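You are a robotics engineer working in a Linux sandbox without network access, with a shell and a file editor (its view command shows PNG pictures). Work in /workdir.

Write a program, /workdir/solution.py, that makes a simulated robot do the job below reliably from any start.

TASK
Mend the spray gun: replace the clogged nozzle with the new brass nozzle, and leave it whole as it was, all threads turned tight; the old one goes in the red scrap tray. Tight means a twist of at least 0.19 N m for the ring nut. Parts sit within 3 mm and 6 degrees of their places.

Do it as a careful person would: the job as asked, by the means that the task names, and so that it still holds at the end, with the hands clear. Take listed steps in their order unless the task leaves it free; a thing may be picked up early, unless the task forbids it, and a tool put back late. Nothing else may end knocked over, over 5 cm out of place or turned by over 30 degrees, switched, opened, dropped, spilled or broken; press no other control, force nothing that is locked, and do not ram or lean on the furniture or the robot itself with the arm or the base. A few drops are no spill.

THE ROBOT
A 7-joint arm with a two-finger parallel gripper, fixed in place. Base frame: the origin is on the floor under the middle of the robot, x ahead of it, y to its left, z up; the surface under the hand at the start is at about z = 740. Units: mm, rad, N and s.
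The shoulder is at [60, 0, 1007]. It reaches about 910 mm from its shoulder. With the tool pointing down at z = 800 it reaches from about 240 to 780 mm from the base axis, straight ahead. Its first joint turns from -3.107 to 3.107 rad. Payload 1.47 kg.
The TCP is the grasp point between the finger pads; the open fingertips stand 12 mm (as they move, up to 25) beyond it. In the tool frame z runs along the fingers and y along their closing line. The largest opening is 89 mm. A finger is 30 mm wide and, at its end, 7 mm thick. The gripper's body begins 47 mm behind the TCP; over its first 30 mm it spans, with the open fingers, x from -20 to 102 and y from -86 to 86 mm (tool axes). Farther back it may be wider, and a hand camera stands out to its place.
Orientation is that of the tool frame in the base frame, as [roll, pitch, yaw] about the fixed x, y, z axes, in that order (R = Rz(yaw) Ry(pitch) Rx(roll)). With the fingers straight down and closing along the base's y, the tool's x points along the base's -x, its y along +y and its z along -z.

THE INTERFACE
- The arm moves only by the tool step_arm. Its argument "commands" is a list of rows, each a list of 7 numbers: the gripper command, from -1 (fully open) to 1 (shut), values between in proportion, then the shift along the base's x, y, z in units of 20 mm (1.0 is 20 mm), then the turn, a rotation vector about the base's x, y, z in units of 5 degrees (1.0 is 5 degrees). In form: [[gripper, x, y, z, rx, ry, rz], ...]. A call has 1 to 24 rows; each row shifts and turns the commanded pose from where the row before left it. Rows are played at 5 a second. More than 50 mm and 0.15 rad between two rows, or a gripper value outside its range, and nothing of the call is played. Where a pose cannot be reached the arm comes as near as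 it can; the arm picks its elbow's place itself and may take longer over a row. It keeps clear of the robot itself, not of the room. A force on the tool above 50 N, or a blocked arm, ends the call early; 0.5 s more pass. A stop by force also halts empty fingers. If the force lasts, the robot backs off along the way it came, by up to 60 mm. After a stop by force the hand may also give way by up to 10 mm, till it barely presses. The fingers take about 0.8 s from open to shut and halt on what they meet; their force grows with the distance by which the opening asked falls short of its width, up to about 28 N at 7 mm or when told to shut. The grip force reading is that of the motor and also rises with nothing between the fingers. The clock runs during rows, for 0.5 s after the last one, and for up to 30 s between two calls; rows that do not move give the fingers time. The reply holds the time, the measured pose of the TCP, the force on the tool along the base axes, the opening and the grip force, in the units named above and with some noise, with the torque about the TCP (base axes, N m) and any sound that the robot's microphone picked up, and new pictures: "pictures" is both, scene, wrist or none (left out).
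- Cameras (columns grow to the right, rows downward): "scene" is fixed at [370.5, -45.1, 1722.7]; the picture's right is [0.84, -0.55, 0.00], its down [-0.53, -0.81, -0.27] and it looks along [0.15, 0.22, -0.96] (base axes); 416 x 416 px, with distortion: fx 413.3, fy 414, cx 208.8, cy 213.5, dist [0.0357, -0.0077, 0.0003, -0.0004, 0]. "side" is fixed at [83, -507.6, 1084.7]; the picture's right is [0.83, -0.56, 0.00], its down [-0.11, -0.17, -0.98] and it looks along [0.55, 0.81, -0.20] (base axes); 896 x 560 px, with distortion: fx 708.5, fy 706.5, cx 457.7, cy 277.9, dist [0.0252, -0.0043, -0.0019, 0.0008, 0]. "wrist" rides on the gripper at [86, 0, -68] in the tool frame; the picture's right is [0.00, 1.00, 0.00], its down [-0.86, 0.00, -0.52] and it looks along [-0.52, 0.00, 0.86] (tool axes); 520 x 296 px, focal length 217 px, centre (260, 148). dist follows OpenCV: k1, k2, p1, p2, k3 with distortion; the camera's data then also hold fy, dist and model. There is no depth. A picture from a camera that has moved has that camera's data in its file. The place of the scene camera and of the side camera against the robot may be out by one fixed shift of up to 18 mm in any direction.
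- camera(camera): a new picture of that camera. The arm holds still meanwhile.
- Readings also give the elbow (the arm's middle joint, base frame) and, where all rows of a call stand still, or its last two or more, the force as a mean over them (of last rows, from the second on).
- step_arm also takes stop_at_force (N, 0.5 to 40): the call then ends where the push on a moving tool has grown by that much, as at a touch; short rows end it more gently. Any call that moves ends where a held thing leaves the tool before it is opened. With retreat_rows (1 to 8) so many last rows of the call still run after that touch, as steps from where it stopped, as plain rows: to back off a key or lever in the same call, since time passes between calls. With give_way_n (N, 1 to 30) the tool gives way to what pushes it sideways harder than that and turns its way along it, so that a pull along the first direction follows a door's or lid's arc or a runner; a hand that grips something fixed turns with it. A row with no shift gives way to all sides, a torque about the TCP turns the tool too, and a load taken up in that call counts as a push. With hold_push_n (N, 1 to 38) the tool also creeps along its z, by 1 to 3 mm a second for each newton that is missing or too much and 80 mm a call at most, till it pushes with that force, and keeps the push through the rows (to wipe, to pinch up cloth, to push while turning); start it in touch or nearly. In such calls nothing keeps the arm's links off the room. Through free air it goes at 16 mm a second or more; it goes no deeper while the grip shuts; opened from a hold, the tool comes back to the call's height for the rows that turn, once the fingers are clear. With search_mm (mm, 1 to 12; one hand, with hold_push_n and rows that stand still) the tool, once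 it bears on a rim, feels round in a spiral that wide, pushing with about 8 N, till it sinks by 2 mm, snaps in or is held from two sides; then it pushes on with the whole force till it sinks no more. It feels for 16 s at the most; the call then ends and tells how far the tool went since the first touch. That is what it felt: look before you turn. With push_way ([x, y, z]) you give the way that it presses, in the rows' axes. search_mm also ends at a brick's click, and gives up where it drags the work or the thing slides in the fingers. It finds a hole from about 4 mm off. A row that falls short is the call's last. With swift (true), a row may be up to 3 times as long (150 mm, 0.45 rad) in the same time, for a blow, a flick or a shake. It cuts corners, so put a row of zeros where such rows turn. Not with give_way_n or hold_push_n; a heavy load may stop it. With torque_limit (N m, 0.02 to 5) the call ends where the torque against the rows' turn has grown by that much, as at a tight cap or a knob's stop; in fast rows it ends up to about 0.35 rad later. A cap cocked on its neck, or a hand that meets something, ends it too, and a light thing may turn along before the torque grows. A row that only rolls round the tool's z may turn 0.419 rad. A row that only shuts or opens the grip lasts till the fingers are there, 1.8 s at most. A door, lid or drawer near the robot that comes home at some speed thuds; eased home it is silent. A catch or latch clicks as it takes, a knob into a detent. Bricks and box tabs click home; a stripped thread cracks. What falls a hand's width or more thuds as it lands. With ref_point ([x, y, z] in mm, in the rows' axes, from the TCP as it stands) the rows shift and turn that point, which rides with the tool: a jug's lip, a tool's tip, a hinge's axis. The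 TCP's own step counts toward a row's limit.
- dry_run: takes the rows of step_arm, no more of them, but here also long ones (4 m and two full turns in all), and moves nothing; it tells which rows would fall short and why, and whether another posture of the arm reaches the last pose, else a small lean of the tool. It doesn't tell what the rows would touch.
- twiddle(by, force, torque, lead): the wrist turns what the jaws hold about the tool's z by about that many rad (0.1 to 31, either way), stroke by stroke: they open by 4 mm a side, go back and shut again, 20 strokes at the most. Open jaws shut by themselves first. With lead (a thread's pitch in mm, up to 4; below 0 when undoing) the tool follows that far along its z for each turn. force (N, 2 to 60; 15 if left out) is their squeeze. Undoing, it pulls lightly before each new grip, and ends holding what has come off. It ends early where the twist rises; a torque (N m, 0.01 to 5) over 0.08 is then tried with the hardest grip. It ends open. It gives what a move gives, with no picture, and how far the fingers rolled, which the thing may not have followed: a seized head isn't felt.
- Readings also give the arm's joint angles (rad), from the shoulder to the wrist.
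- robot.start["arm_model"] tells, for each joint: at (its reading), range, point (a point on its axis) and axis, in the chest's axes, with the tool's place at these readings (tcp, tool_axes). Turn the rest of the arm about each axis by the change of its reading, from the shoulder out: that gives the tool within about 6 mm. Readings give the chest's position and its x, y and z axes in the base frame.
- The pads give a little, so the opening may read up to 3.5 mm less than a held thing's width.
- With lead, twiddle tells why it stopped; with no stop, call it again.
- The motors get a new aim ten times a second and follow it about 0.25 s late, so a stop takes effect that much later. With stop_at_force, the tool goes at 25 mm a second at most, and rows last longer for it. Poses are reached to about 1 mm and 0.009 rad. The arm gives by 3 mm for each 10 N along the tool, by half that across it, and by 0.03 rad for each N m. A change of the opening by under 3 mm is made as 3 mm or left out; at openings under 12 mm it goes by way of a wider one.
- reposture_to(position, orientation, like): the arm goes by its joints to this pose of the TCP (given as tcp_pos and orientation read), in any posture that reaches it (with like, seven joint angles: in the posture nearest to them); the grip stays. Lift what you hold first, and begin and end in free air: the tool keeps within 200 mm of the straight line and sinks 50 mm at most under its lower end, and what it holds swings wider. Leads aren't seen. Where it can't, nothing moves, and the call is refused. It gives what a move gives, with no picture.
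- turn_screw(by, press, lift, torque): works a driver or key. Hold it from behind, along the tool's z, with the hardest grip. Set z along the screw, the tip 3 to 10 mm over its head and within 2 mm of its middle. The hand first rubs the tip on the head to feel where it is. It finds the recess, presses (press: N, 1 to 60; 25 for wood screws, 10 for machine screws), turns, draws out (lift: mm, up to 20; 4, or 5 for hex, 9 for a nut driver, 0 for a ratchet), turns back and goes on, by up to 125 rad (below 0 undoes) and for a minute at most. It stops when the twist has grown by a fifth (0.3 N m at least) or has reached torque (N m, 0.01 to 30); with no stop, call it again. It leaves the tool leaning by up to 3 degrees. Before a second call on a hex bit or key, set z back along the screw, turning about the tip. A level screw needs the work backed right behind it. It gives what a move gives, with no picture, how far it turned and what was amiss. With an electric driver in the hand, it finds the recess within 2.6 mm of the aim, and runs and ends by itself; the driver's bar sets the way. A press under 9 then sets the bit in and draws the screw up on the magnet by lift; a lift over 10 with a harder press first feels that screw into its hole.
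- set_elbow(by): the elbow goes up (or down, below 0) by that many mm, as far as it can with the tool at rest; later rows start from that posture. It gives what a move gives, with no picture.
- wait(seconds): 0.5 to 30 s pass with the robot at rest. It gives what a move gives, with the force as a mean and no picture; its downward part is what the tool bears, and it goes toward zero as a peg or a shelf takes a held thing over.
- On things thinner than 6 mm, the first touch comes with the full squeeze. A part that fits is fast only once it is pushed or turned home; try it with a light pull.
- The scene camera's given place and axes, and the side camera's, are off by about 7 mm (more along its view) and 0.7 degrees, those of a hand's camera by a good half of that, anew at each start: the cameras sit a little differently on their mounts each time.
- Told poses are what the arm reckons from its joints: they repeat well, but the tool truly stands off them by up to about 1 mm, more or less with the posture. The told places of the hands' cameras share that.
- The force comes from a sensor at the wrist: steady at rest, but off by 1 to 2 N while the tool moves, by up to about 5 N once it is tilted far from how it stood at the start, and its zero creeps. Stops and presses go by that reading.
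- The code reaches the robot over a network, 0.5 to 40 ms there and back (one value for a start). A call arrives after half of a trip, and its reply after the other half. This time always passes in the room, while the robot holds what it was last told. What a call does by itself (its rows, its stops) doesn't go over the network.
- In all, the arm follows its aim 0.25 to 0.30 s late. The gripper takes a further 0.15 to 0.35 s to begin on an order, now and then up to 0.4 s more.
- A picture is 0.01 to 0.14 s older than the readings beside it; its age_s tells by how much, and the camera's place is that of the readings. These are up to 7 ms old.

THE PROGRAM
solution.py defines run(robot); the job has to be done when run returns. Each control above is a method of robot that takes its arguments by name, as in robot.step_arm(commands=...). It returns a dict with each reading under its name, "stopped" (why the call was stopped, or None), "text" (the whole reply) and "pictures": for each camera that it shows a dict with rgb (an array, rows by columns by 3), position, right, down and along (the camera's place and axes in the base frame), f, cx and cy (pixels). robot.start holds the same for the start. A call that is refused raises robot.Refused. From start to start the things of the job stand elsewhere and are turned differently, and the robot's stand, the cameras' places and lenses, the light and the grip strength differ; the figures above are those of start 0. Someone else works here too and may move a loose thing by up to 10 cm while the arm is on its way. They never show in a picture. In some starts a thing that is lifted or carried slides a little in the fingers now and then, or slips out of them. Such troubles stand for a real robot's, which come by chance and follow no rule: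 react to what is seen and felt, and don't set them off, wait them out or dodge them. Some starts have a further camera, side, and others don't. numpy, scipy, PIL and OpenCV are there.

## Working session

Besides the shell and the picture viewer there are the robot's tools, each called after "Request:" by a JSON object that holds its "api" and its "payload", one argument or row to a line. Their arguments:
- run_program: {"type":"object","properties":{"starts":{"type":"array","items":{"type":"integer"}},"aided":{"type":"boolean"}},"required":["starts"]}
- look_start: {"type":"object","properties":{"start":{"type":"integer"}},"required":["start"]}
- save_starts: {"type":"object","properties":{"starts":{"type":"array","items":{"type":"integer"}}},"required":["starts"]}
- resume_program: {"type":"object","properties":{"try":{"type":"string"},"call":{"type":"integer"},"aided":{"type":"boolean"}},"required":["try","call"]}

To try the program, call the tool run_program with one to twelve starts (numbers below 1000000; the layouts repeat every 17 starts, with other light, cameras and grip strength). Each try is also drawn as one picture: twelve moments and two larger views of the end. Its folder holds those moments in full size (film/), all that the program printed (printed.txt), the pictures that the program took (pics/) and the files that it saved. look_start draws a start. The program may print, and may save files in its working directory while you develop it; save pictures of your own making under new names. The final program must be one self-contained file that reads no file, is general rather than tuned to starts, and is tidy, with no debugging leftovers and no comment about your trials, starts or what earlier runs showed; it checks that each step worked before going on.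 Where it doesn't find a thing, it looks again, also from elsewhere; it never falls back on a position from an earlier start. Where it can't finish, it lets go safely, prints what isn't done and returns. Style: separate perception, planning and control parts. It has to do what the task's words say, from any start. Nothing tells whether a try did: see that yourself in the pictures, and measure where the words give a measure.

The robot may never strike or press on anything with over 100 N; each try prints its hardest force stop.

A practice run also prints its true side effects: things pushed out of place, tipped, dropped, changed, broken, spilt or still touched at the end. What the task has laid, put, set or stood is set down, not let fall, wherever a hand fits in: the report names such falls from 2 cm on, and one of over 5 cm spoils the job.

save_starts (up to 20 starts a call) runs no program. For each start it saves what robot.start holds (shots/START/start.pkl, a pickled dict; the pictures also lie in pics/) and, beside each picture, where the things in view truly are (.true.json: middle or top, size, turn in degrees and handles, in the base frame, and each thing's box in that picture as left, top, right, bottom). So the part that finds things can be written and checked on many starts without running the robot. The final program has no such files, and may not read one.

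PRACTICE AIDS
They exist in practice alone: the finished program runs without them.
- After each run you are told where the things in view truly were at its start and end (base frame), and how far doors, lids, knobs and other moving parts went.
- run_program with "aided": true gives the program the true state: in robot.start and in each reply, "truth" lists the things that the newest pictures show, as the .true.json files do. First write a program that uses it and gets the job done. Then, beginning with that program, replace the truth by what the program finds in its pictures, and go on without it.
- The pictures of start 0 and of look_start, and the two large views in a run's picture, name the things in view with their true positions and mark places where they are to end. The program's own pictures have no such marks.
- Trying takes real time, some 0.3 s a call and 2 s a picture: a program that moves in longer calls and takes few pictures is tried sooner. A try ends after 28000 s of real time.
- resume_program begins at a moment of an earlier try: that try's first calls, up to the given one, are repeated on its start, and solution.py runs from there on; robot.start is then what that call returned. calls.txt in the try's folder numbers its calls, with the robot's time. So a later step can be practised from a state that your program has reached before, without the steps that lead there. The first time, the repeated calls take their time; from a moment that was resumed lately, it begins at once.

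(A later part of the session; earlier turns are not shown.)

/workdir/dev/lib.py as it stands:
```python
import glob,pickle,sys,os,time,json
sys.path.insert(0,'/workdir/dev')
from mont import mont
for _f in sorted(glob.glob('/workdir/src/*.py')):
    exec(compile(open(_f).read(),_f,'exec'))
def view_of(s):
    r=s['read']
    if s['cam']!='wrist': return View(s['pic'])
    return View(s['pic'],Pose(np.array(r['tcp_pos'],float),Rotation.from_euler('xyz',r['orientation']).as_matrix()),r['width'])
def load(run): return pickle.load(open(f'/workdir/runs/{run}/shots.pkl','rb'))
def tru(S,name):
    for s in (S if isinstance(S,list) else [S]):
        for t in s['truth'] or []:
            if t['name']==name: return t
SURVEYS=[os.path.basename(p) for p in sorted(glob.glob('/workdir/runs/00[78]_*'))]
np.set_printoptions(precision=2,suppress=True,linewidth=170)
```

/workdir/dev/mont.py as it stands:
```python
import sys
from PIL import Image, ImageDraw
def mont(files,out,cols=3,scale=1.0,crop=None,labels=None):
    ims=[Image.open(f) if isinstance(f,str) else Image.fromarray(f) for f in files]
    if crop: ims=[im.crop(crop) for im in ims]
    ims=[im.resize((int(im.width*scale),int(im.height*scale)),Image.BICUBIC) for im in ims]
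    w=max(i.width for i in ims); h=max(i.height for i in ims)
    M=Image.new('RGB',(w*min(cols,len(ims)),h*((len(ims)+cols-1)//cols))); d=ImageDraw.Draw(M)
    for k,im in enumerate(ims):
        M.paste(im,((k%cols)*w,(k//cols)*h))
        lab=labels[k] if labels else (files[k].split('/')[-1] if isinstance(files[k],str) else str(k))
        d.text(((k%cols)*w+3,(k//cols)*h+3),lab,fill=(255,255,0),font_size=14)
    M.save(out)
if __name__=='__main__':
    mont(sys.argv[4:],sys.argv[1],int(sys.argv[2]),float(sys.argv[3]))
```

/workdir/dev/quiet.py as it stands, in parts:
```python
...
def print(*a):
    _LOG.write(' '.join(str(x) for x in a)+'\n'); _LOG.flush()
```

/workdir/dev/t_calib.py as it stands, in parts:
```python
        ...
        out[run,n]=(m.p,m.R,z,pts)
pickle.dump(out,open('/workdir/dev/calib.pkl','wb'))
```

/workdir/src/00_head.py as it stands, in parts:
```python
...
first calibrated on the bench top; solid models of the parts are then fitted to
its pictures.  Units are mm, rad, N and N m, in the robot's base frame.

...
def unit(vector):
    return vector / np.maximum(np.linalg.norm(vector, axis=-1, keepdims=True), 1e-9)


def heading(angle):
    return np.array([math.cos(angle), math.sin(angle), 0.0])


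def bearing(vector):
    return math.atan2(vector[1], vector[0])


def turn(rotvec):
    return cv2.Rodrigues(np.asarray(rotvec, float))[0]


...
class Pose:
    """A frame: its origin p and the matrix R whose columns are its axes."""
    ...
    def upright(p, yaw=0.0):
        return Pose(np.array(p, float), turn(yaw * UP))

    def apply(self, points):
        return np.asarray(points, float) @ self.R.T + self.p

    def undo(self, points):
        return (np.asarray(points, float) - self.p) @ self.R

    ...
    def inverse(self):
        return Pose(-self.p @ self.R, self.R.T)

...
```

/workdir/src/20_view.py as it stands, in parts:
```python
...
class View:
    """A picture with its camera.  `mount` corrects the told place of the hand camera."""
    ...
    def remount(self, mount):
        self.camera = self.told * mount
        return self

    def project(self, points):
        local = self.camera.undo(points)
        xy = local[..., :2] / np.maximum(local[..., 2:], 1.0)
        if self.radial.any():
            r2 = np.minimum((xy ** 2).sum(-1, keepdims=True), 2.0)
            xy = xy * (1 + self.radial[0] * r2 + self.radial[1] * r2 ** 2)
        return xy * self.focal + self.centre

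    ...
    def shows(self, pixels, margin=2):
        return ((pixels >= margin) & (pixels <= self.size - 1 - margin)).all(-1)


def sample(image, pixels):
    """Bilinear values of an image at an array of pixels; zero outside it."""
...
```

```bash
cd /workdir/dev && cat > t_rect.py <<'EOF'
from lib import *
def rect(v,pose,u0,u1,v0,v1,sc,plane='xz',off=0):
    us=np.arange(u0,u1,1/sc); vs=np.arange(v1,v0,-1/sc)
    U,W=np.meshgrid(us,vs); O=np.full_like(U,off)
    P=np.dstack([U,O,W] if plane=='xz' else [U,W,O])
    im=cv2.remap(v.rgb,v.project(pose.apply(P)).astype(np.float32),None,cv2.INTER_CUBIC)
    im=np.ascontiguousarray((255*(np.clip(im,0,255)/255)**0.7).astype(np.uint8))
    for x in range(int(math.ceil(u0/10)*10),u1,10):
        X=int((x-u0)*sc); im[:,X]=im[:,X]*0.7+(0 if x%50 else 70); 
        if x%20==0: cv2.putText(im,str(x),(X+1,10),0,0.35,(255,255,0))
    for y in range(int(math.ceil((v0+1)/10)*10),v1,10):
        Y=int((v1-y)*sc); im[Y]=im[Y]*0.7+(0 if y%50 else 70); cv2.putText(im,str(y),(0,Y-1),0,0.35,(255,255,0))
    return im
if __name__=='__main__':
    s=pickle.load(open('../shots/5/start.pkl','rb'))
    v=View(s['pictures']['side']); g=Pose.upright([536,-168,740],math.radians(-160))
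    a=rect(v,g,-90,175,-15,205,4)
    C=pickle.load(open('calib.pkl','rb')); p,R,z,_=C['007_start1',11]
    v=view_of(load('007_start1')[2]).remount(Pose(p,R)); g=Pose.upright([456,-492,740],math.radians(-132))
    b=rect(v,g,-90,175,-70,70,4,'xy',14)
    cv2.imwrite('/tmp/a.png',np.vstack([a,b])[...,::-1])
EOF
python3 t_rect.py
```

```text
(no output)
```

View /tmp/a.png

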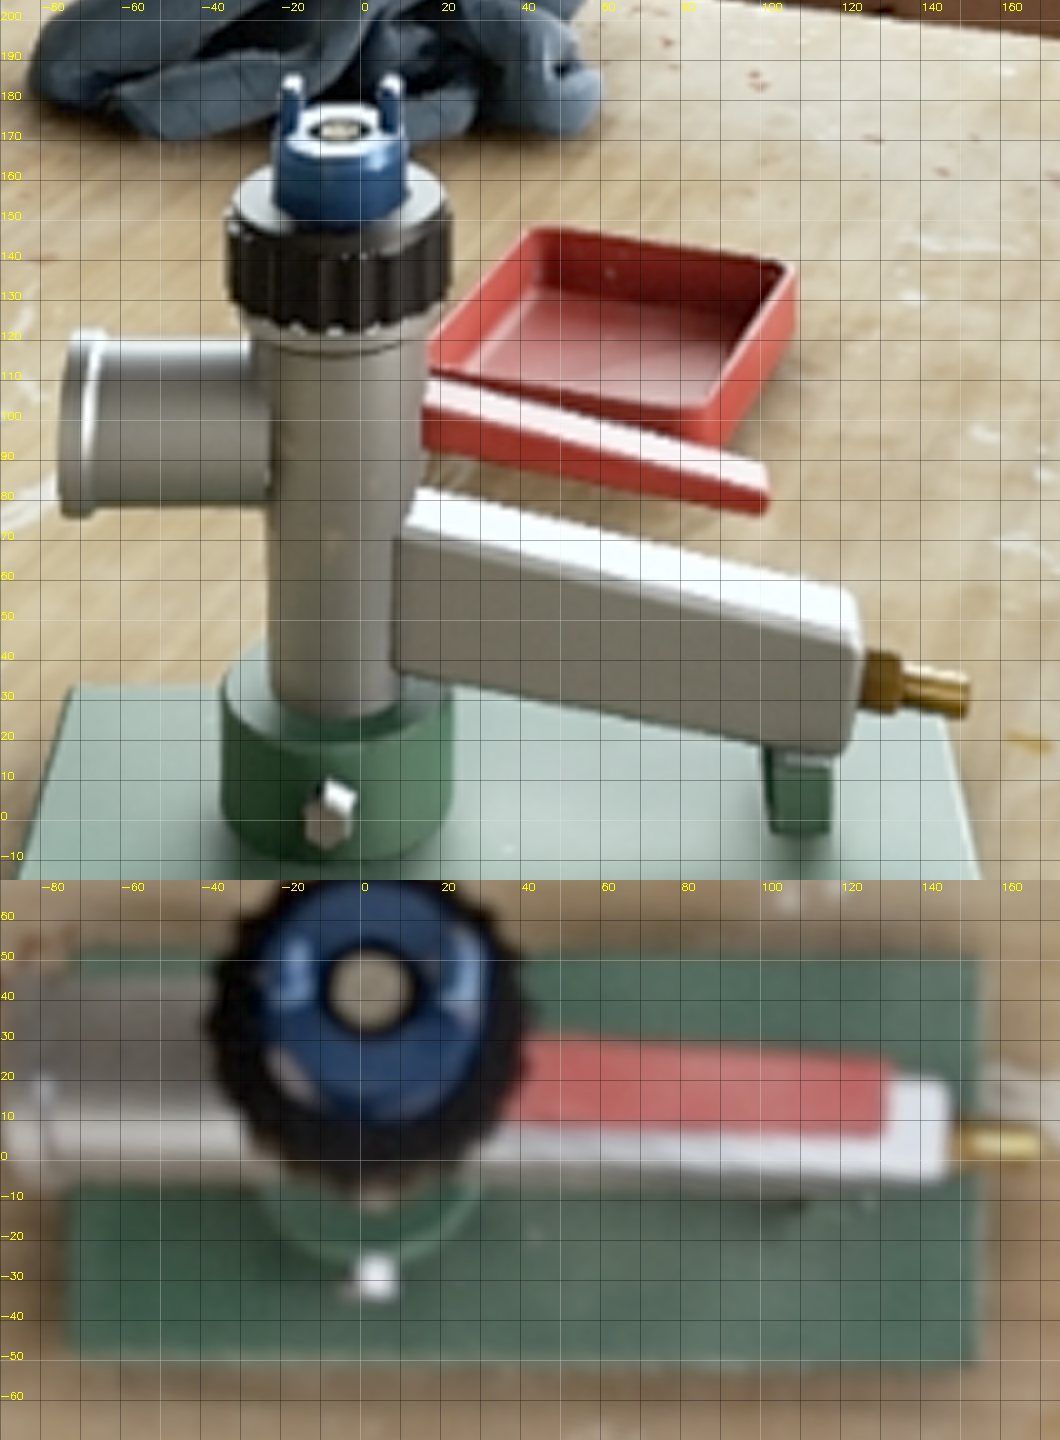

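```bash
cd /workdir && cat > src/10_models.py <<'EOF'
# ============================================================================
# Models
# ============================================================================

class Solid:
    """A simple solid of one colour, within the box low..high of its own frame `place`."""

    def __init__(self, colour, low, high, place):
        self.colour, self.low, self.high = colour, np.array(low, float), np.array(high, float)
        self.place = place or Pose.upright((0, 0, 0))

    def gap(self, points):
        """Signed distance from the solid, near enough, of points in its own frame."""
        beyond = np.maximum(self.low - points, points - self.high)
        return np.linalg.norm(np.maximum(beyond, 0), axis=-1) + np.minimum(beyond.max(-1), 0)

    def hides(self, points, eye, margin):
        """Whether the solid, grown by `margin`, lies between each point and the eye."""
        way = eye - points + 1e-9
        first, second = (self.low - margin - points) / way, (self.high + margin - points) / way
        enter = np.maximum(np.minimum(first, second).max(-1), 0)
        leave = np.minimum(np.maximum(first, second).min(-1), 1)
        hidden = enter < leave
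        shares = enter[hidden, None] + (leave - enter)[hidden, None] * np.linspace(0.02, 0.98, 25)
        along = points[hidden, None] + shares[..., None] * way[hidden, None]
        hidden[hidden] = (self.gap(along) < margin).any(-1)
        return hidden


class Block(Solid):
    def __init__(self, colour, middle, size, pitch=0.0):
        half = np.array(size, float) / 2
        super().__init__(colour, -half, half, Pose(np.array(middle, float), turn([0, pitch, 0])))

    def outline(self, eye, spacing):
        """Rows of point, tangent and outward direction along the outline seen from `eye`."""
        rows = []
        for k, (s, t) in itertools.product(range(3), itertools.product((-1, 1), repeat=2)):
            along, first, second = np.eye(3)[k], s * np.eye(3)[k - 1], t * np.eye(3)[k - 2]
            middle = (first + second) * self.high
            if ((eye - middle) @ first) * ((eye - middle) @ second) < 0:
                count = math.ceil(2 * self.high[k] / spacing)
                for share in (np.arange(count) + 0.5) / count * 2 - 1:
                    rows.append([middle + 0.92 * share * self.high * along, along, first + second])
        return np.array(rows).reshape(-1, 3, 3)


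class Turned(Solid):
    """A solid of revolution: `profile` lists (radius, z) upwards, `holes` the rims of its openings."""

    def __init__(self, colour, profile, holes=(), place=None):
        self.profile, self.holes = np.array(profile, float), holes
        radius = self.profile[:, 0].max()
        super().__init__(colour, (-radius, -radius, profile[0][1]), (radius, radius, profile[-1][1]), place)

    def gap(self, points):
        radius, z = np.hypot(points[..., 0], points[..., 1]), points[..., 2]
        aside = radius - np.interp(z, self.profile[:, 1], self.profile[:, 0])
        beyond = np.maximum(self.low[2] - z, z - self.high[2])
        return np.hypot(np.maximum(aside, 0), np.maximum(beyond, 0)) + np.minimum(np.maximum(aside, beyond), 0)

    @staticmethod
    def circle(radius, z, spacing):
        angles = np.linspace(0, 2 * math.pi, max(12, int(6.3 * radius / spacing)), endpoint=False)
        out = np.column_stack([np.cos(angles), np.sin(angles), 0 * angles])
        return radius * out + z * UP, np.cross(UP, out), out

    def outline(self, eye, spacing):
        """Rows of point, tangent and outward direction along the outline seen from `eye`."""
        steps = np.diff(self.profile, axis=0)
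        normals = np.vstack([[0, -1], unit(steps[:, ::-1] * [1, -1]), [0, 1]])
        rows = []
        for (radius, z), below, above in zip(self.profile, normals, normals[1:]):
            if below[0] * above[1] - below[1] * above[0] > 0:
                points, tangents, out = self.circle(radius, z, spacing)
                faces = [n[0] * out + n[1] * UP for n in (below, above)]
                rim = ((eye - points) * faces[0]).sum(1) * ((eye - points) * faces[1]).sum(1) < 0
                rows += list(np.stack([points, tangents, faces[0] + faces[1]], 1)[rim])
        for (radius, z), step, (n_out, n_up) in zip(self.profile, steps, normals[1:]):
            cosine = (radius * n_out + (z - eye[2]) * n_up) / (n_out * math.hypot(*eye[:2]) + 1e-9)
            count = round(np.linalg.norm(step) / spacing)
            for side in (-1, 1) if abs(cosine) < 1 else ():
                out = heading(bearing(eye) + side * math.acos(cosine))
                along = step[0] * out + step[1] * UP
                rows += [[radius * out + z * UP + (k + 0.5) / count * along, unit(along), n_out * out + n_up * UP]
                         for k in range(count)]
        for radius, z in self.holes:
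            points, tangents, out = self.circle(radius, z, spacing)
            rows += list(np.stack([points, tangents, -out], 1))
        return np.array(rows).reshape(-1, 3, 3)


@dataclass
class Model:
    """A thing made of solids; its origin is the middle of its foot."""
    name: str
    solids: list
    spacing: float = 2.0

    def gap(self, pose, points):
        return np.min([s.gap((pose * s.place).undo(points)) for s in self.solids], axis=0)

    def hides(self, pose, points, eye, margin):
        hidden = np.zeros(len(points), bool)
        for solid in self.solids:
            frame = pose * solid.place
            hidden |= solid.hides(frame.undo(points), frame.undo(eye), margin)
        return hidden

    def outline(self, pose, eye):
        """Points, tangents, outward directions and colours of the edges that can be seen from `eye`."""
        parts, colours = [], []
        for solid in self.solids:
            frame = pose * solid.place
            rows = solid.outline(frame.undo(eye), self.spacing) @ frame.R.T
            rows[:, 0] += frame.p
            parts.append(rows)
            colours += [solid.colour] * len(rows)
        rows = np.concatenate(parts)
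        seen = ~self.hides(pose, rows[:, 0], eye, -0.3)
        return rows[seen, 0], rows[seen, 1], rows[seen, 2], np.array(colours)[seen]


EOF
cat > src/22_fit.py <<'EOF'
def fingertip_reach(width):
    """How far the fingertips stand beyond the TCP at this opening; they swing on 55 mm links."""
    return math.sqrt(55.0 ** 2 - (width / 2 - 9.0) ** 2) - 29.8


def fingers(width):
    tip = fingertip_reach(width)
    return Model("fingers", [Block("black", (0, side * (width / 2 + thick / 2), tip - back - 20), (30, thick, 40))
                             for side in (-1, 1) for thick, back in ((8, 0), (13, 15), (34, 42))])


class EdgeEvidence:
    """For the outline points of a posed model in one view: how much edge there is at each offset."""

    def __init__(self, model, pose, view, screens, reach):
        eye = view.camera.p
        points, tangents, outward, colours = model.outline(pose, eye)
        self.total = len(points)
        seen = view.shows(view.project(points))
        if view.tool is not None:
            screens = [*screens, (fingers(view.width), view.tool)]
        for other, place in screens:
            seen &= ~other.hides(place, points, eye, 1.0)
        self.view, self.points, colours = view, points[seen], colours[seen]
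        self.pixels = view.project(self.points)
        side = unit(np.cross(tangents[seen], eye - self.points))
        side *= np.sign((side * outward[seen]).sum(1, keepdims=True))
        self.normals = unit(view.project(self.points + side) - self.pixels)
        offsets = np.arange(-reach - 3, reach + 3.1, 0.5)
        line = self.pixels[:, None] + offsets[:, None] * self.normals[:, None]
        self.offsets = offsets[6:-6]
        self.strength = np.zeros((len(line), len(self.offsets)))
        if len(line):
            self.strength = self.steps(line) * self.colour_gate(line, colours) * view.shows(line[:, 6:-6], 1)

    def steps(self, line):
        """Changes along the lines, with colour counting more than brightness."""
        rgb = ndimage.gaussian_filter1d(sample(self.view.rgb, line), 1.2, axis=1)
        change = (rgb[:, 7:-5] - rgb[:, 5:-7]) / (ndimage.uniform_filter1d(rgb, 12, axis=1)[:, 6:-6] + 20)
        grey = change.mean(-1, keepdims=True)
        power = grey[..., 0] ** 2 + 3 * ((change - grey) ** 2).sum(-1)
        crest = power / (ndimage.maximum_filter1d(power, 9, axis=1) + 1e-9)
        return power / (power + 0.07 ** 2) * crest ** 2

    def colour_gate(self, line, colours):
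        """High where a solid's colour lies inside the offset and not outside it."""
        gate = np.full((len(line), len(self.offsets)), 0.5)
        for colour in set(colours) - {"plain"}:
            mine = colours == colour
            share = sample(getattr(self.view.colours, colour), line[mine])
            inside = np.maximum(share[:, :-12], share[:, 3:-9])
            outside = np.minimum(share[:, 12:], share[:, 9:-3])
            gate[mine] = 0.08 + 0.92 * np.clip(1.5 * (inside - outside), 0, 1)
        return gate

    def shift(self, moved_points):
        return ((self.view.project(moved_points) - self.pixels) * self.normals).sum(-1)

    def pull(self, at, blur):
        """The offsets that the edges near `at` draw the points to, and the trust in them."""
        weights = self.strength * np.exp(-0.5 * ((self.offsets - at[:, None]) / blur) ** 2)
        mass = weights.sum(1) + 1e-9
        return (weights * self.offsets).sum(1) / mass, mass / (mass + 1.0)

    def support(self):
        return self.strength[:, np.abs(self.offsets) <= 0.5].max(1) if len(self.points) else np.zeros(0)


@dataclass
class Fit:
    pose: Pose
    support: float   # how well the outline in view lies on edges of the right colour, 0 to 1
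    seen: float      # the share of the outline that is in view


def freedom(shift=(0, 0, 0), swing=(0, 0, 0), axes=np.eye(3)):
    """The ways in which a pose may be off: one row of shift and rotation vector for each spread given."""
    ways = np.kron(np.eye(2), axes.T) * np.array([*shift, *swing], float)[:, None]
    return ways[ways.any(1)]


def fit_model(model, start, views, ways, reach=10, screens=(), pivot=18.0):
    """Moves a model from `start`, in the given ways, till its outline lies on the edges in the views."""
    centre = start.apply(pivot * UP)

    def posed(amounts):
        twist = amounts @ ways
        rotation = turn(twist[3:])
        return Pose(centre + twist[:3] + rotation @ (start.p - centre), rotation @ start.R)

    amounts = np.zeros(len(ways))
    for span in (reach, max(reach / 2, 4), 3, 3):
        pose = posed(amounts)
        evidence = [EdgeEvidence(model, pose, view, screens, math.ceil(span)) for view in views]
        evidence = [e for e in evidence if len(e.points)]
        if not evidence:
            return Fit(start, 0.0, 0.0)
        nudges = [posed(amounts + 0.01 * way) * pose.inverse() for way in np.eye(len(ways))]
        slopes = [np.column_stack([e.shift(nudge.apply(e.points)) / 0.01 for nudge in nudges]) for e in evidence]
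        step = np.zeros(len(ways))
        for blur in np.geomspace(span / 2, max(span / 6, 0.8), 10):
            matrix, vector = np.eye(len(ways)), -amounts
            for e, slope in zip(evidence, slopes):
                target, trust = e.pull(slope @ step, blur)
                weighted = slope.T * trust / blur
                matrix, vector = matrix + weighted @ slope, vector + weighted @ target
            step = np.linalg.solve(matrix, vector)
        amounts = amounts + step
    return rate(model, posed(amounts), views, screens)


def rate(model, pose, views, screens=()):
    evidence = [EdgeEvidence(model, pose, view, screens, 3) for view in views]
    support = np.concatenate([e.support() for e in evidence])
    return Fit(pose, support.sum() / (len(support) + 5), len(support) / max(sum(e.total for e in evidence), 1))


EOF
cat >> dev/lib.py <<'EOF'
def overlay(v,items,scale=4,size=(130,110),centre=None,gamma=0.7,screens=()):
    """crop around first item with the outlines drawn"""
    E=[EdgeEvidence(m,p,v,screens,3) for m,p in items]
    c=centre if centre is not None else (E[0].pixels.min(0)+E[0].pixels.max(0))/2 if len(E[0].pixels) else v.size/2
    o=np.array(c)-np.array(size)/2
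    M=np.array([[scale,0,-o[0]*scale],[0,scale,-o[1]*scale]],float)
    im=cv2.warpAffine(v.rgb,M,(int(size[0]*scale),int(size[1]*scale)),flags=cv2.INTER_CUBIC)
    im=np.ascontiguousarray((255*(np.clip(im,0,255)/255)**gamma).astype(np.uint8))
    for e in E:
        for q,s in zip(e.pixels,e.support()):
            cv2.circle(im,tuple(int(round(x)) for x in (q-o)*scale),1,(0,255,0) if s>0.3 else (255,0,255),-1)
    return im
def mount_of(run):
    C=pickle.load(open('/workdir/dev/calib.pkl','rb')); st=run.split('_')[1]
    for (r,n),(p,R,z,_) in C.items():
        if r.split('_')[1]==st and n==11: return Pose(p,R),z
def tpose(t,z=740):
    h=t['size'][2]
    return Pose.upright(np.array(t['centre'])-[0,0,h/2-(z-740)],math.radians(t['yaw']))
EOF
cat > dev/t_dims.py <<'EOF'
from lib import *
LIE=lambda z: Pose(np.array([0,0,z],float),turn([0,-math.pi/2,0]))
def gun(d,extra=()):
    return Model('gun',[Block('green',((d['x0']+d['x1'])/2,0,(d['z0']+d['z1'])/2),(d['x1']-d['x0'],d['w'],d['z1']-d['z0'])),
      Turned('plain',[(d['cr'],14),(d['cr'],d['cz'])]),
      Turned('plain',[(d['r1'],40),(d['r1'],92),(d['r2'],104),(d['r2'],132),(d['r3'],135),(d['r3'],141),(d['r4'],141),(d['r4'],156)]),
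      Turned('plain',[(d['pr'],15),(d['pr'],62),(d['lr'],62),(d['lr'],d['ll'])],place=LIE(d['pz'])),
      Block('plain',(d['hx'],0,d['hz']),(115,d['hw'],d['hh']),d['hp']/57.3),
      Block('red',(d['tx'],0,d['tz']),(92,d['tw'],d['th']),d['tp']/57.3),*extra],5)
def ring(d,z=0): return [Turned('black',[(d['Rr'],z+d['Rb']),(d['Rr'],z+d['Rt']),(d['Rr2'],z+22)],holes=[(d['Rh'],z+22)] if z==0 else [])]
def cap(d,z=0): return [Turned('blue',[(d['Cf'],z),(d['Cf'],z+d['Cfz']),(d['Cr'],z+d['Cfz']),(d['Cr'],z+d['Cz']),(d['Cr2'],z+d['Ct'])],holes=[(d['Ch'],z+d['Ct'])]),
   *[Block('blue',(s*d['Hx'],0,z+d['Hz']-7),(d['Ht'],d['Hw'],14)) for s in (-1,1)]]
def noz(d,z=0,c='brass'): return [Turned(c,[(d['Ns'],z),(d['Ns'],z+d['Nz1']),(d['Nr'],z+d['Nz1']),(d['Nr'],z+d['Nz2']),(d['Nt'],z+d['Nz3'])])]
D=dict(x0=-75,x1=155,z0=2,z1=14,w=104,cr=29,cz=40,r1=19,r2=21,r3=23,r4=21,pr=20.5,lr=23,ll=69,pz=108,hx=70,hz=56,hw=26,hh=36,hp=12,tx=62,tz=101,tw=17,th=8,tp=12,
  Rr=27.5,Rb=1,Rt=19,Rr2=25,Rh=17,Cf=19.5,Cfz=3,Cr=16,Cz=22,Cr2=14.5,Ct=24,Ch=8.5,Hx=12.5,Hz=36,Ht=5,Hw=10,Ns=7.5,Nz1=12,Nr=11,Nz2=22,Nt=4,Nz3=36)
def refine(D,cases,keys,rounds=4):
    """cases: [make_model(D), pose, views, ways, screens]"""
    for it in range(rounds):
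        sup=[]
        H=np.eye(len(keys))*2.0; g=np.zeros(len(keys))
        for c in cases:
            f=fit_model(c[0](D),c[1],c[2],c[3],reach=6,screens=c[4]); c[1]=f.pose; sup.append(f.support)
            Js=[];rs=[];ws=[]
            for v in c[2]:
                e=EdgeEvidence(c[0](D),f.pose,v,c[4],3)
                if not len(e.points): continue
                t,w=e.pull(np.zeros(len(e.points)),1.5 if it<2 else 1.0)
                cols=[]
                for k in keys:
                    D2=dict(D); D2[k]+=0.05
                    P=c[0](D2).outline(f.pose,v.camera.p)[0]
                    dd=np.linalg.norm(e.points[:,None]-P[None],axis=-1); j=dd.argmin(1)
                    s=e.shift(P[j])/0.05; s[dd.min(1)>0.15]=0; cols.append(s)
                for way in c[3]:
                    cen=f.pose.apply(18*UP); cols.append(e.shift(e.points+0.01*(way[:3]+np.cross(way[3:],e.points-cen)))/0.01)
                Js.append(np.column_stack(cols)); rs.append(t); ws.append(w)
            J=np.vstack(Js); r=np.concatenate(rs); w=np.concatenate(ws); n=len(keys)
            A=(J.T*w)@J; b=(J.T*w)@r; K=np.linalg.solve(A[n:,n:]+np.eye(len(c[3])),A[n:,:n]).T
            H+=A[:n,:n]-K@A[n:,:n]; g+=b[:n]-K@b[n:]
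        st=np.linalg.solve(H,g)*1.3
        for k,x in zip(keys,st): D[k]=round(D[k]+float(np.clip(x,-2,2)),2)
        print(it,round(np.mean(sup),3),{k:D[k] for k in keys} if it in(rounds-1,) else np.abs(st).max().round(2),flush=True)
    return D
if __name__=='__main__':
    cases=[]
    for run in SURVEYS:
        S=load(run); m,z=mount_of(run); V=[view_of(s).remount(m) for s in S if s['cam']=='wrist']
        t=tru(S,'ring nut'); g=Pose.upright([*t['centre'][:2],z],math.radians(t['yaw']))
        cases.append([lambda d: gun(d,ring(d,142)+cap(d,156)),g,[V[k] for k in (2,5,6,7)],freedom((5,5,0),(0,0,0.05)),()])
    keys=[k for k in D if k[0] not in 'N' and k not in('Rh','Cf','Cfz','r3','r4')]
    refine(D,cases,keys,6)
    json.dump(D,open('dims.json','w'))
    ims=[overlay(c[2][k],[(c[0](D),c[1])],2.2,(240,200)) for c in (cases[2],cases[8]) for k in (1,2,3)]
    mont(ims,'/tmp/a.png',3)
    for run,c in zip(SURVEYS,cases): t=tru(load(run),'ring nut'); print(run,c[1].p[:2]-t['centre'][:2],round(math.degrees(c[1].yaw)-t['yaw'],2))
EOF
cd dev && time python3 t_dims.py
```

```text
0 0.478 3.18
1 0.573 2.04
2 0.597 1.59
3 0.606 1.06
4 0.61 0.7
5 0.604 {'x0': -74.56, 'x1': 154.53, 'z0': 4.13, 'z1': 13.82, 'w': 103.09, 'cr': 28.34, 'cz': 40.13, 'r1': 17.2, 'r2': 22.67, 'pr': 19.08, 'lr': 20.94, 'll': 66.01, 'pz': 107.68, 'hx': 68.62, 'hz': 56.13, 'hw': 21.44, 'hh': 32.69, 'hp': 10.99, 'tx': 60.04, 'tz': 102.88, 'tw': 16.21, 'th': 4.66, 'tp': 12.59, 'Rr': 27.24, 'Rb': 1.17, 'Rt': 16.18, 'Rr2': 25.33, 'Cr': 16.49, 'Cz': 21.99, 'Cr2': 15.11, 'Ct': 23.98, 'Ch': 8.02, 'Hx': 12.25, 'Hz': 34.76, 'Ht': 4.38, 'Hw': 8.25}
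007_start1 [ 0.01 -1.57] -0.59
007_start11 [ 0.79 -1.33] -0.17
008_start0 [0.76 0.62] -0.7
008_start12 [0.53 0.12] 0.14
008_start13 [-0.58 -1.56] 0.18
008_start2 [ 0.5  -0.76] 0.4
008_start3 [-0.31  0.15] -0.24
008_start5 [ 1.14 -0.19] -0.26
008_start6 [-0.09 -2.09] -0.59
008_start9 [ 0.71 -1.01] 0.3
real	1m25.071s
user	1m30.077s
sys	0m0.423s
```

View /tmp/a.png

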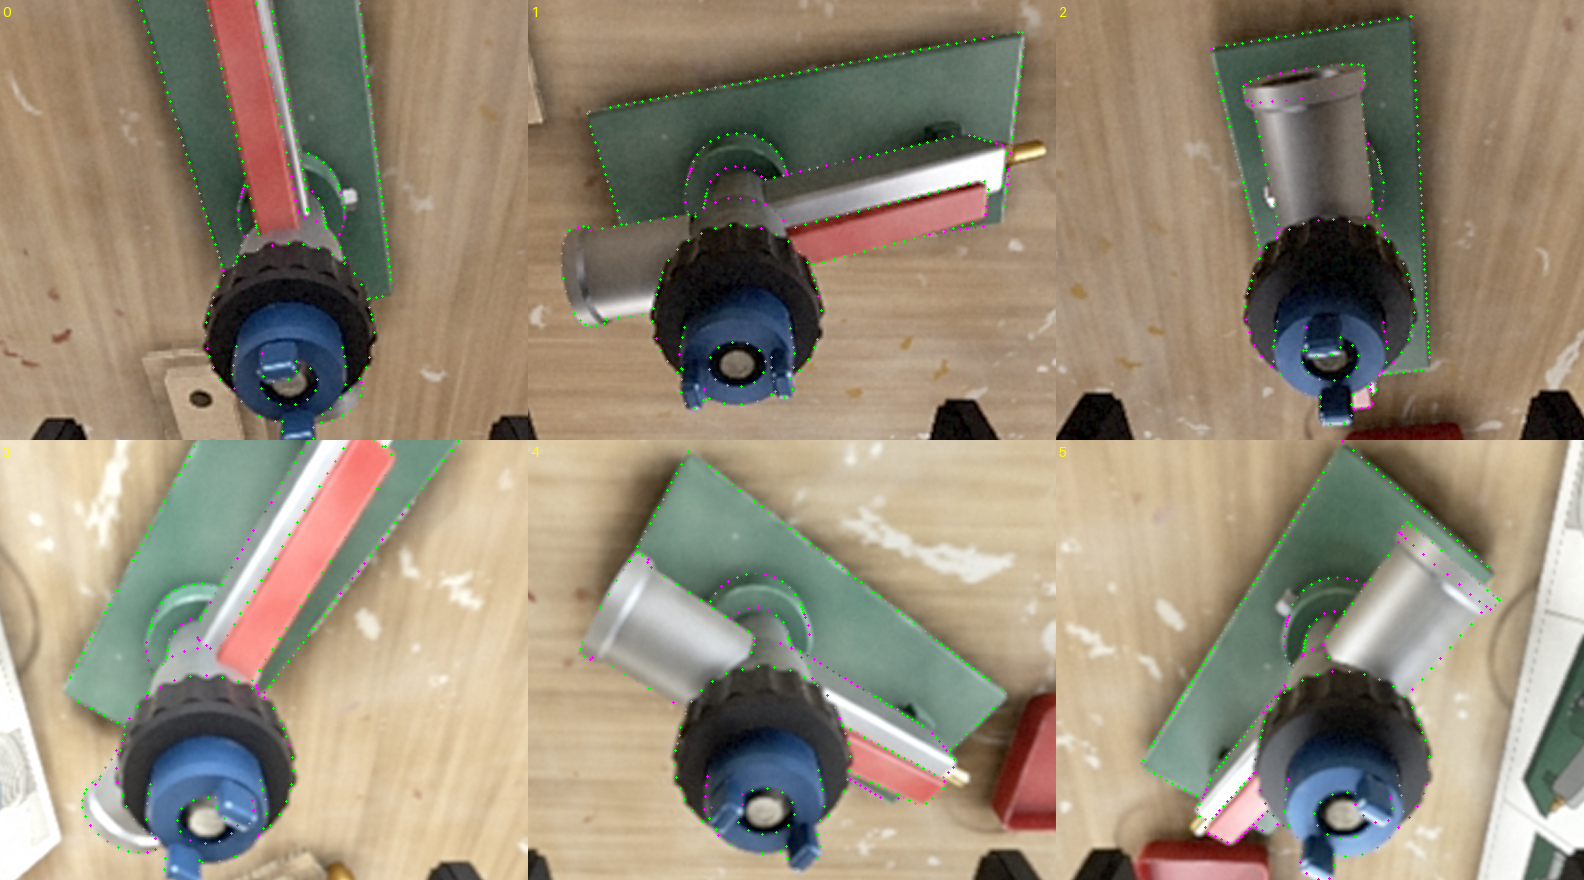

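```bash
cd /workdir/dev && cat > t_dims2.py <<'EOF'
from t_dims import *
D=json.load(open('dims.json'))
for run in SURVEYS:
    S=load(run); m,z=mount_of(run); V=[view_of(s).remount(m) for s in S if s['cam']=='wrist']
    t=tru(S,'ring nut'); g=Pose.upright([*t['centre'][:2],z],math.radians(t['yaw']))
    W=freedom((5,5,0),(0,0,0.05))
    t0=time.time(); ref=fit_model(gun(D,ring(D,142)+cap(D,156)),g,V[5:8],W).pose; t0=time.time()-t0
    head=Model('h',ring(D,142)+cap(D,156))
    print(run,round(t0,2),'all',[fit_model(gun(D,head.solids),g,[V[k]],W).pose.p[:2]-ref.p[:2] for k in (5,6,7)],'body',[fit_model(gun(D),g,[V[k]],W,screens=[(head,ref)]).pose.p[:2]-ref.p[:2] for k in (5,6,7)])
def npose(t,z):
    c=np.array(t['centre'],float)+[0,0,z-740]
    return Pose.upright(c-18*UP)
cases=[]
for run in SURVEYS:
    S=load(run); m,z=mount_of(run); V=[view_of(s).remount(m) for s in S if s['cam']=='wrist']
    t=tru(S,'brass nozzle'); mk=lambda d: Model('n',noz(d),1.5)
    if t['tilt']<45: cases.append([mk,npose(t,z),V[8:11],freedom((5,5,0.3),(0.1,0.1,0) if t['tilt'] else (0,0,0)),()])
    else:
        c=np.array(t['centre'],float)+[0,0,z-740]; best=None
        for a in range(0,360,30):
            R=turn(math.radians(a)*UP)@turn([0,math.pi/2,0])
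            f=fit_model(mk(D),Pose(c-18*R[:,2],R),V[8:11],freedom((3,3,0.3),(0,0,0.3)),reach=5)
            if best is None or f.support>best.support: best=f
        print(run,'lying',math.degrees(bearing(best.pose.axis)),best.support)
        cases.append([mk,best.pose,V[8:11],freedom((3,3,0.3),(0,0,0.3)),()])
refine(D,cases,[k for k in D if k[0]=='N'],5)
json.dump(D,open('dims2.json','w'))
mont([overlay(c[2][k],[(c[0](D),c[1])],4.5,(56,56)) for c in cases for k in (1,2)],'/tmp/a.png',7)
for run,c in zip(SURVEYS,cases): t=tru(load(run),'brass nozzle'); print(run,c[1].apply(18*UP)-t['centre'],round(math.degrees(c[1].lean),1),round(rate(c[0](D),c[1],c[2]).support,2))
EOF
time python3 t_dims2.py
```

```text
007_start1 0.13 all [array([ 0.1 , -0.07]), array([-0.15,  0.15]), array([-0.03, -0.11])] body [array([-0.3, -0.6]), array([-0.01,  0.38]), array([-0.15, -0.63])]
007_start11 0.13 all [array([ 0.2 , -0.15]), array([-0.24, -0.03]), array([0.01, 0.05])] body [array([ 0.07, -0.21]), array([-0.28, -0.09]), array([-0.01, -0.29])]
008_start0 0.12 all [array([-0.01, -0.37]), array([0.1 , 0.04]), array([-0.12,  0.2 ])] body [array([-0.08, -0.22]), array([0.  , 0.23]), array([ 0.09, -1.53])]
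008_start12 0.12 all [array([-0.2 , -0.06]), array([-0.07, -0.22]), array([0.27, 0.51])] body [array([-0.19, -0.  ]), array([-0.25, -0.01]), array([0.22, 0.6 ])]
008_start13 0.12 all [array([-0.03, -0.2 ]), array([0.07, 0.19]), array([ 0.07, -0.06])] body [array([-0.16, -0.31]), array([0.11, 0.04]), array([ 0.03, -0.11])]
008_start2 0.12 all [array([0.05, 0.42]), array([-0.14, -0.12]), array([-0.18, -0.26])] body [array([0.27, 0.1 ]), array([ 0.09, -0.29]), array([ 0.05, -0.19])]
008_start3 0.13 all [array([-0.17, -0.26]), array([0.11, 0.04]), array([0.13, 0.11])] body [array([-0.  , -0.43]), array([0.17, 0.19]), array([0.31, 0.15])]
008_start5 0.12 all [array([ 0.02, -0.  ]), array([-0.37, -0.07]), array([ 0.1 , -0.05])] body [array([0.17, 0.02]), array([-1.51, -0.48]), array([0.31, 0.1 ])]
008_start6 0.12 all [array([-0.19, -0.34]), array([ 0.31, -0.09]), array([-0.08,  0.48])] body [array([ 0.02, -0.28]), array([ 0.45, -0.14]), array([-0.15,  0.56])]
008_start9 0.14 all [array([ 0.03, -0.07]), array([ 0.04, -0.11]), array([-0.02,  0.25])] body [array([ 0.02, -0.05]), array([ 0.  , -0.04]), array([0.23, 0.24])]
007_start11 lying 83.86522054280252 0.5816661075094468
008_start13 lying -156.38887093711188 0.5233575515438744
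008_start5 lying -10.75930983173982 0.5183929813712482
008_start9 lying -7.134967916860718 0.5851454450613367
0 0.679 1.1
1 0.711 0.72
2 0.715 0.16
3 0.717 0.1
4 0.718 {'Ns': 7.38, 'Nz1': 10.34, 'Nr': 10.46, 'Nz2': 23.51, 'Nt': 5.36, 'Nz3': 34.2}
007_start1 [ 0.48 -1.13  0.27] 0.0 0.77
007_start11 [ 0.39 -0.5   0.43] 90.0 0.63
008_start0 [ 1.06  0.06 -0.11] 0.0 0.74
008_start12 [0.76 0.29 1.25] 0.0 0.83
008_start13 [-1.43 -1.46 -0.25] 90.0 0.6
008_start2 [ 0.28 -0.72  1.32] 0.0 0.84
008_start3 [-0.33  0.51  1.62] 7.6 0.82
008_start5 [ 1.85 -0.52  1.42] 90.0 0.5
008_start6 [ 0.32 -2.13 -0.37] 0.0 0.83
008_start9 [ 1.04 -0.48  0.7 ] 90.0 0.62
real	0m11.227s
user	0m10.873s
sys	0m0.323s
```

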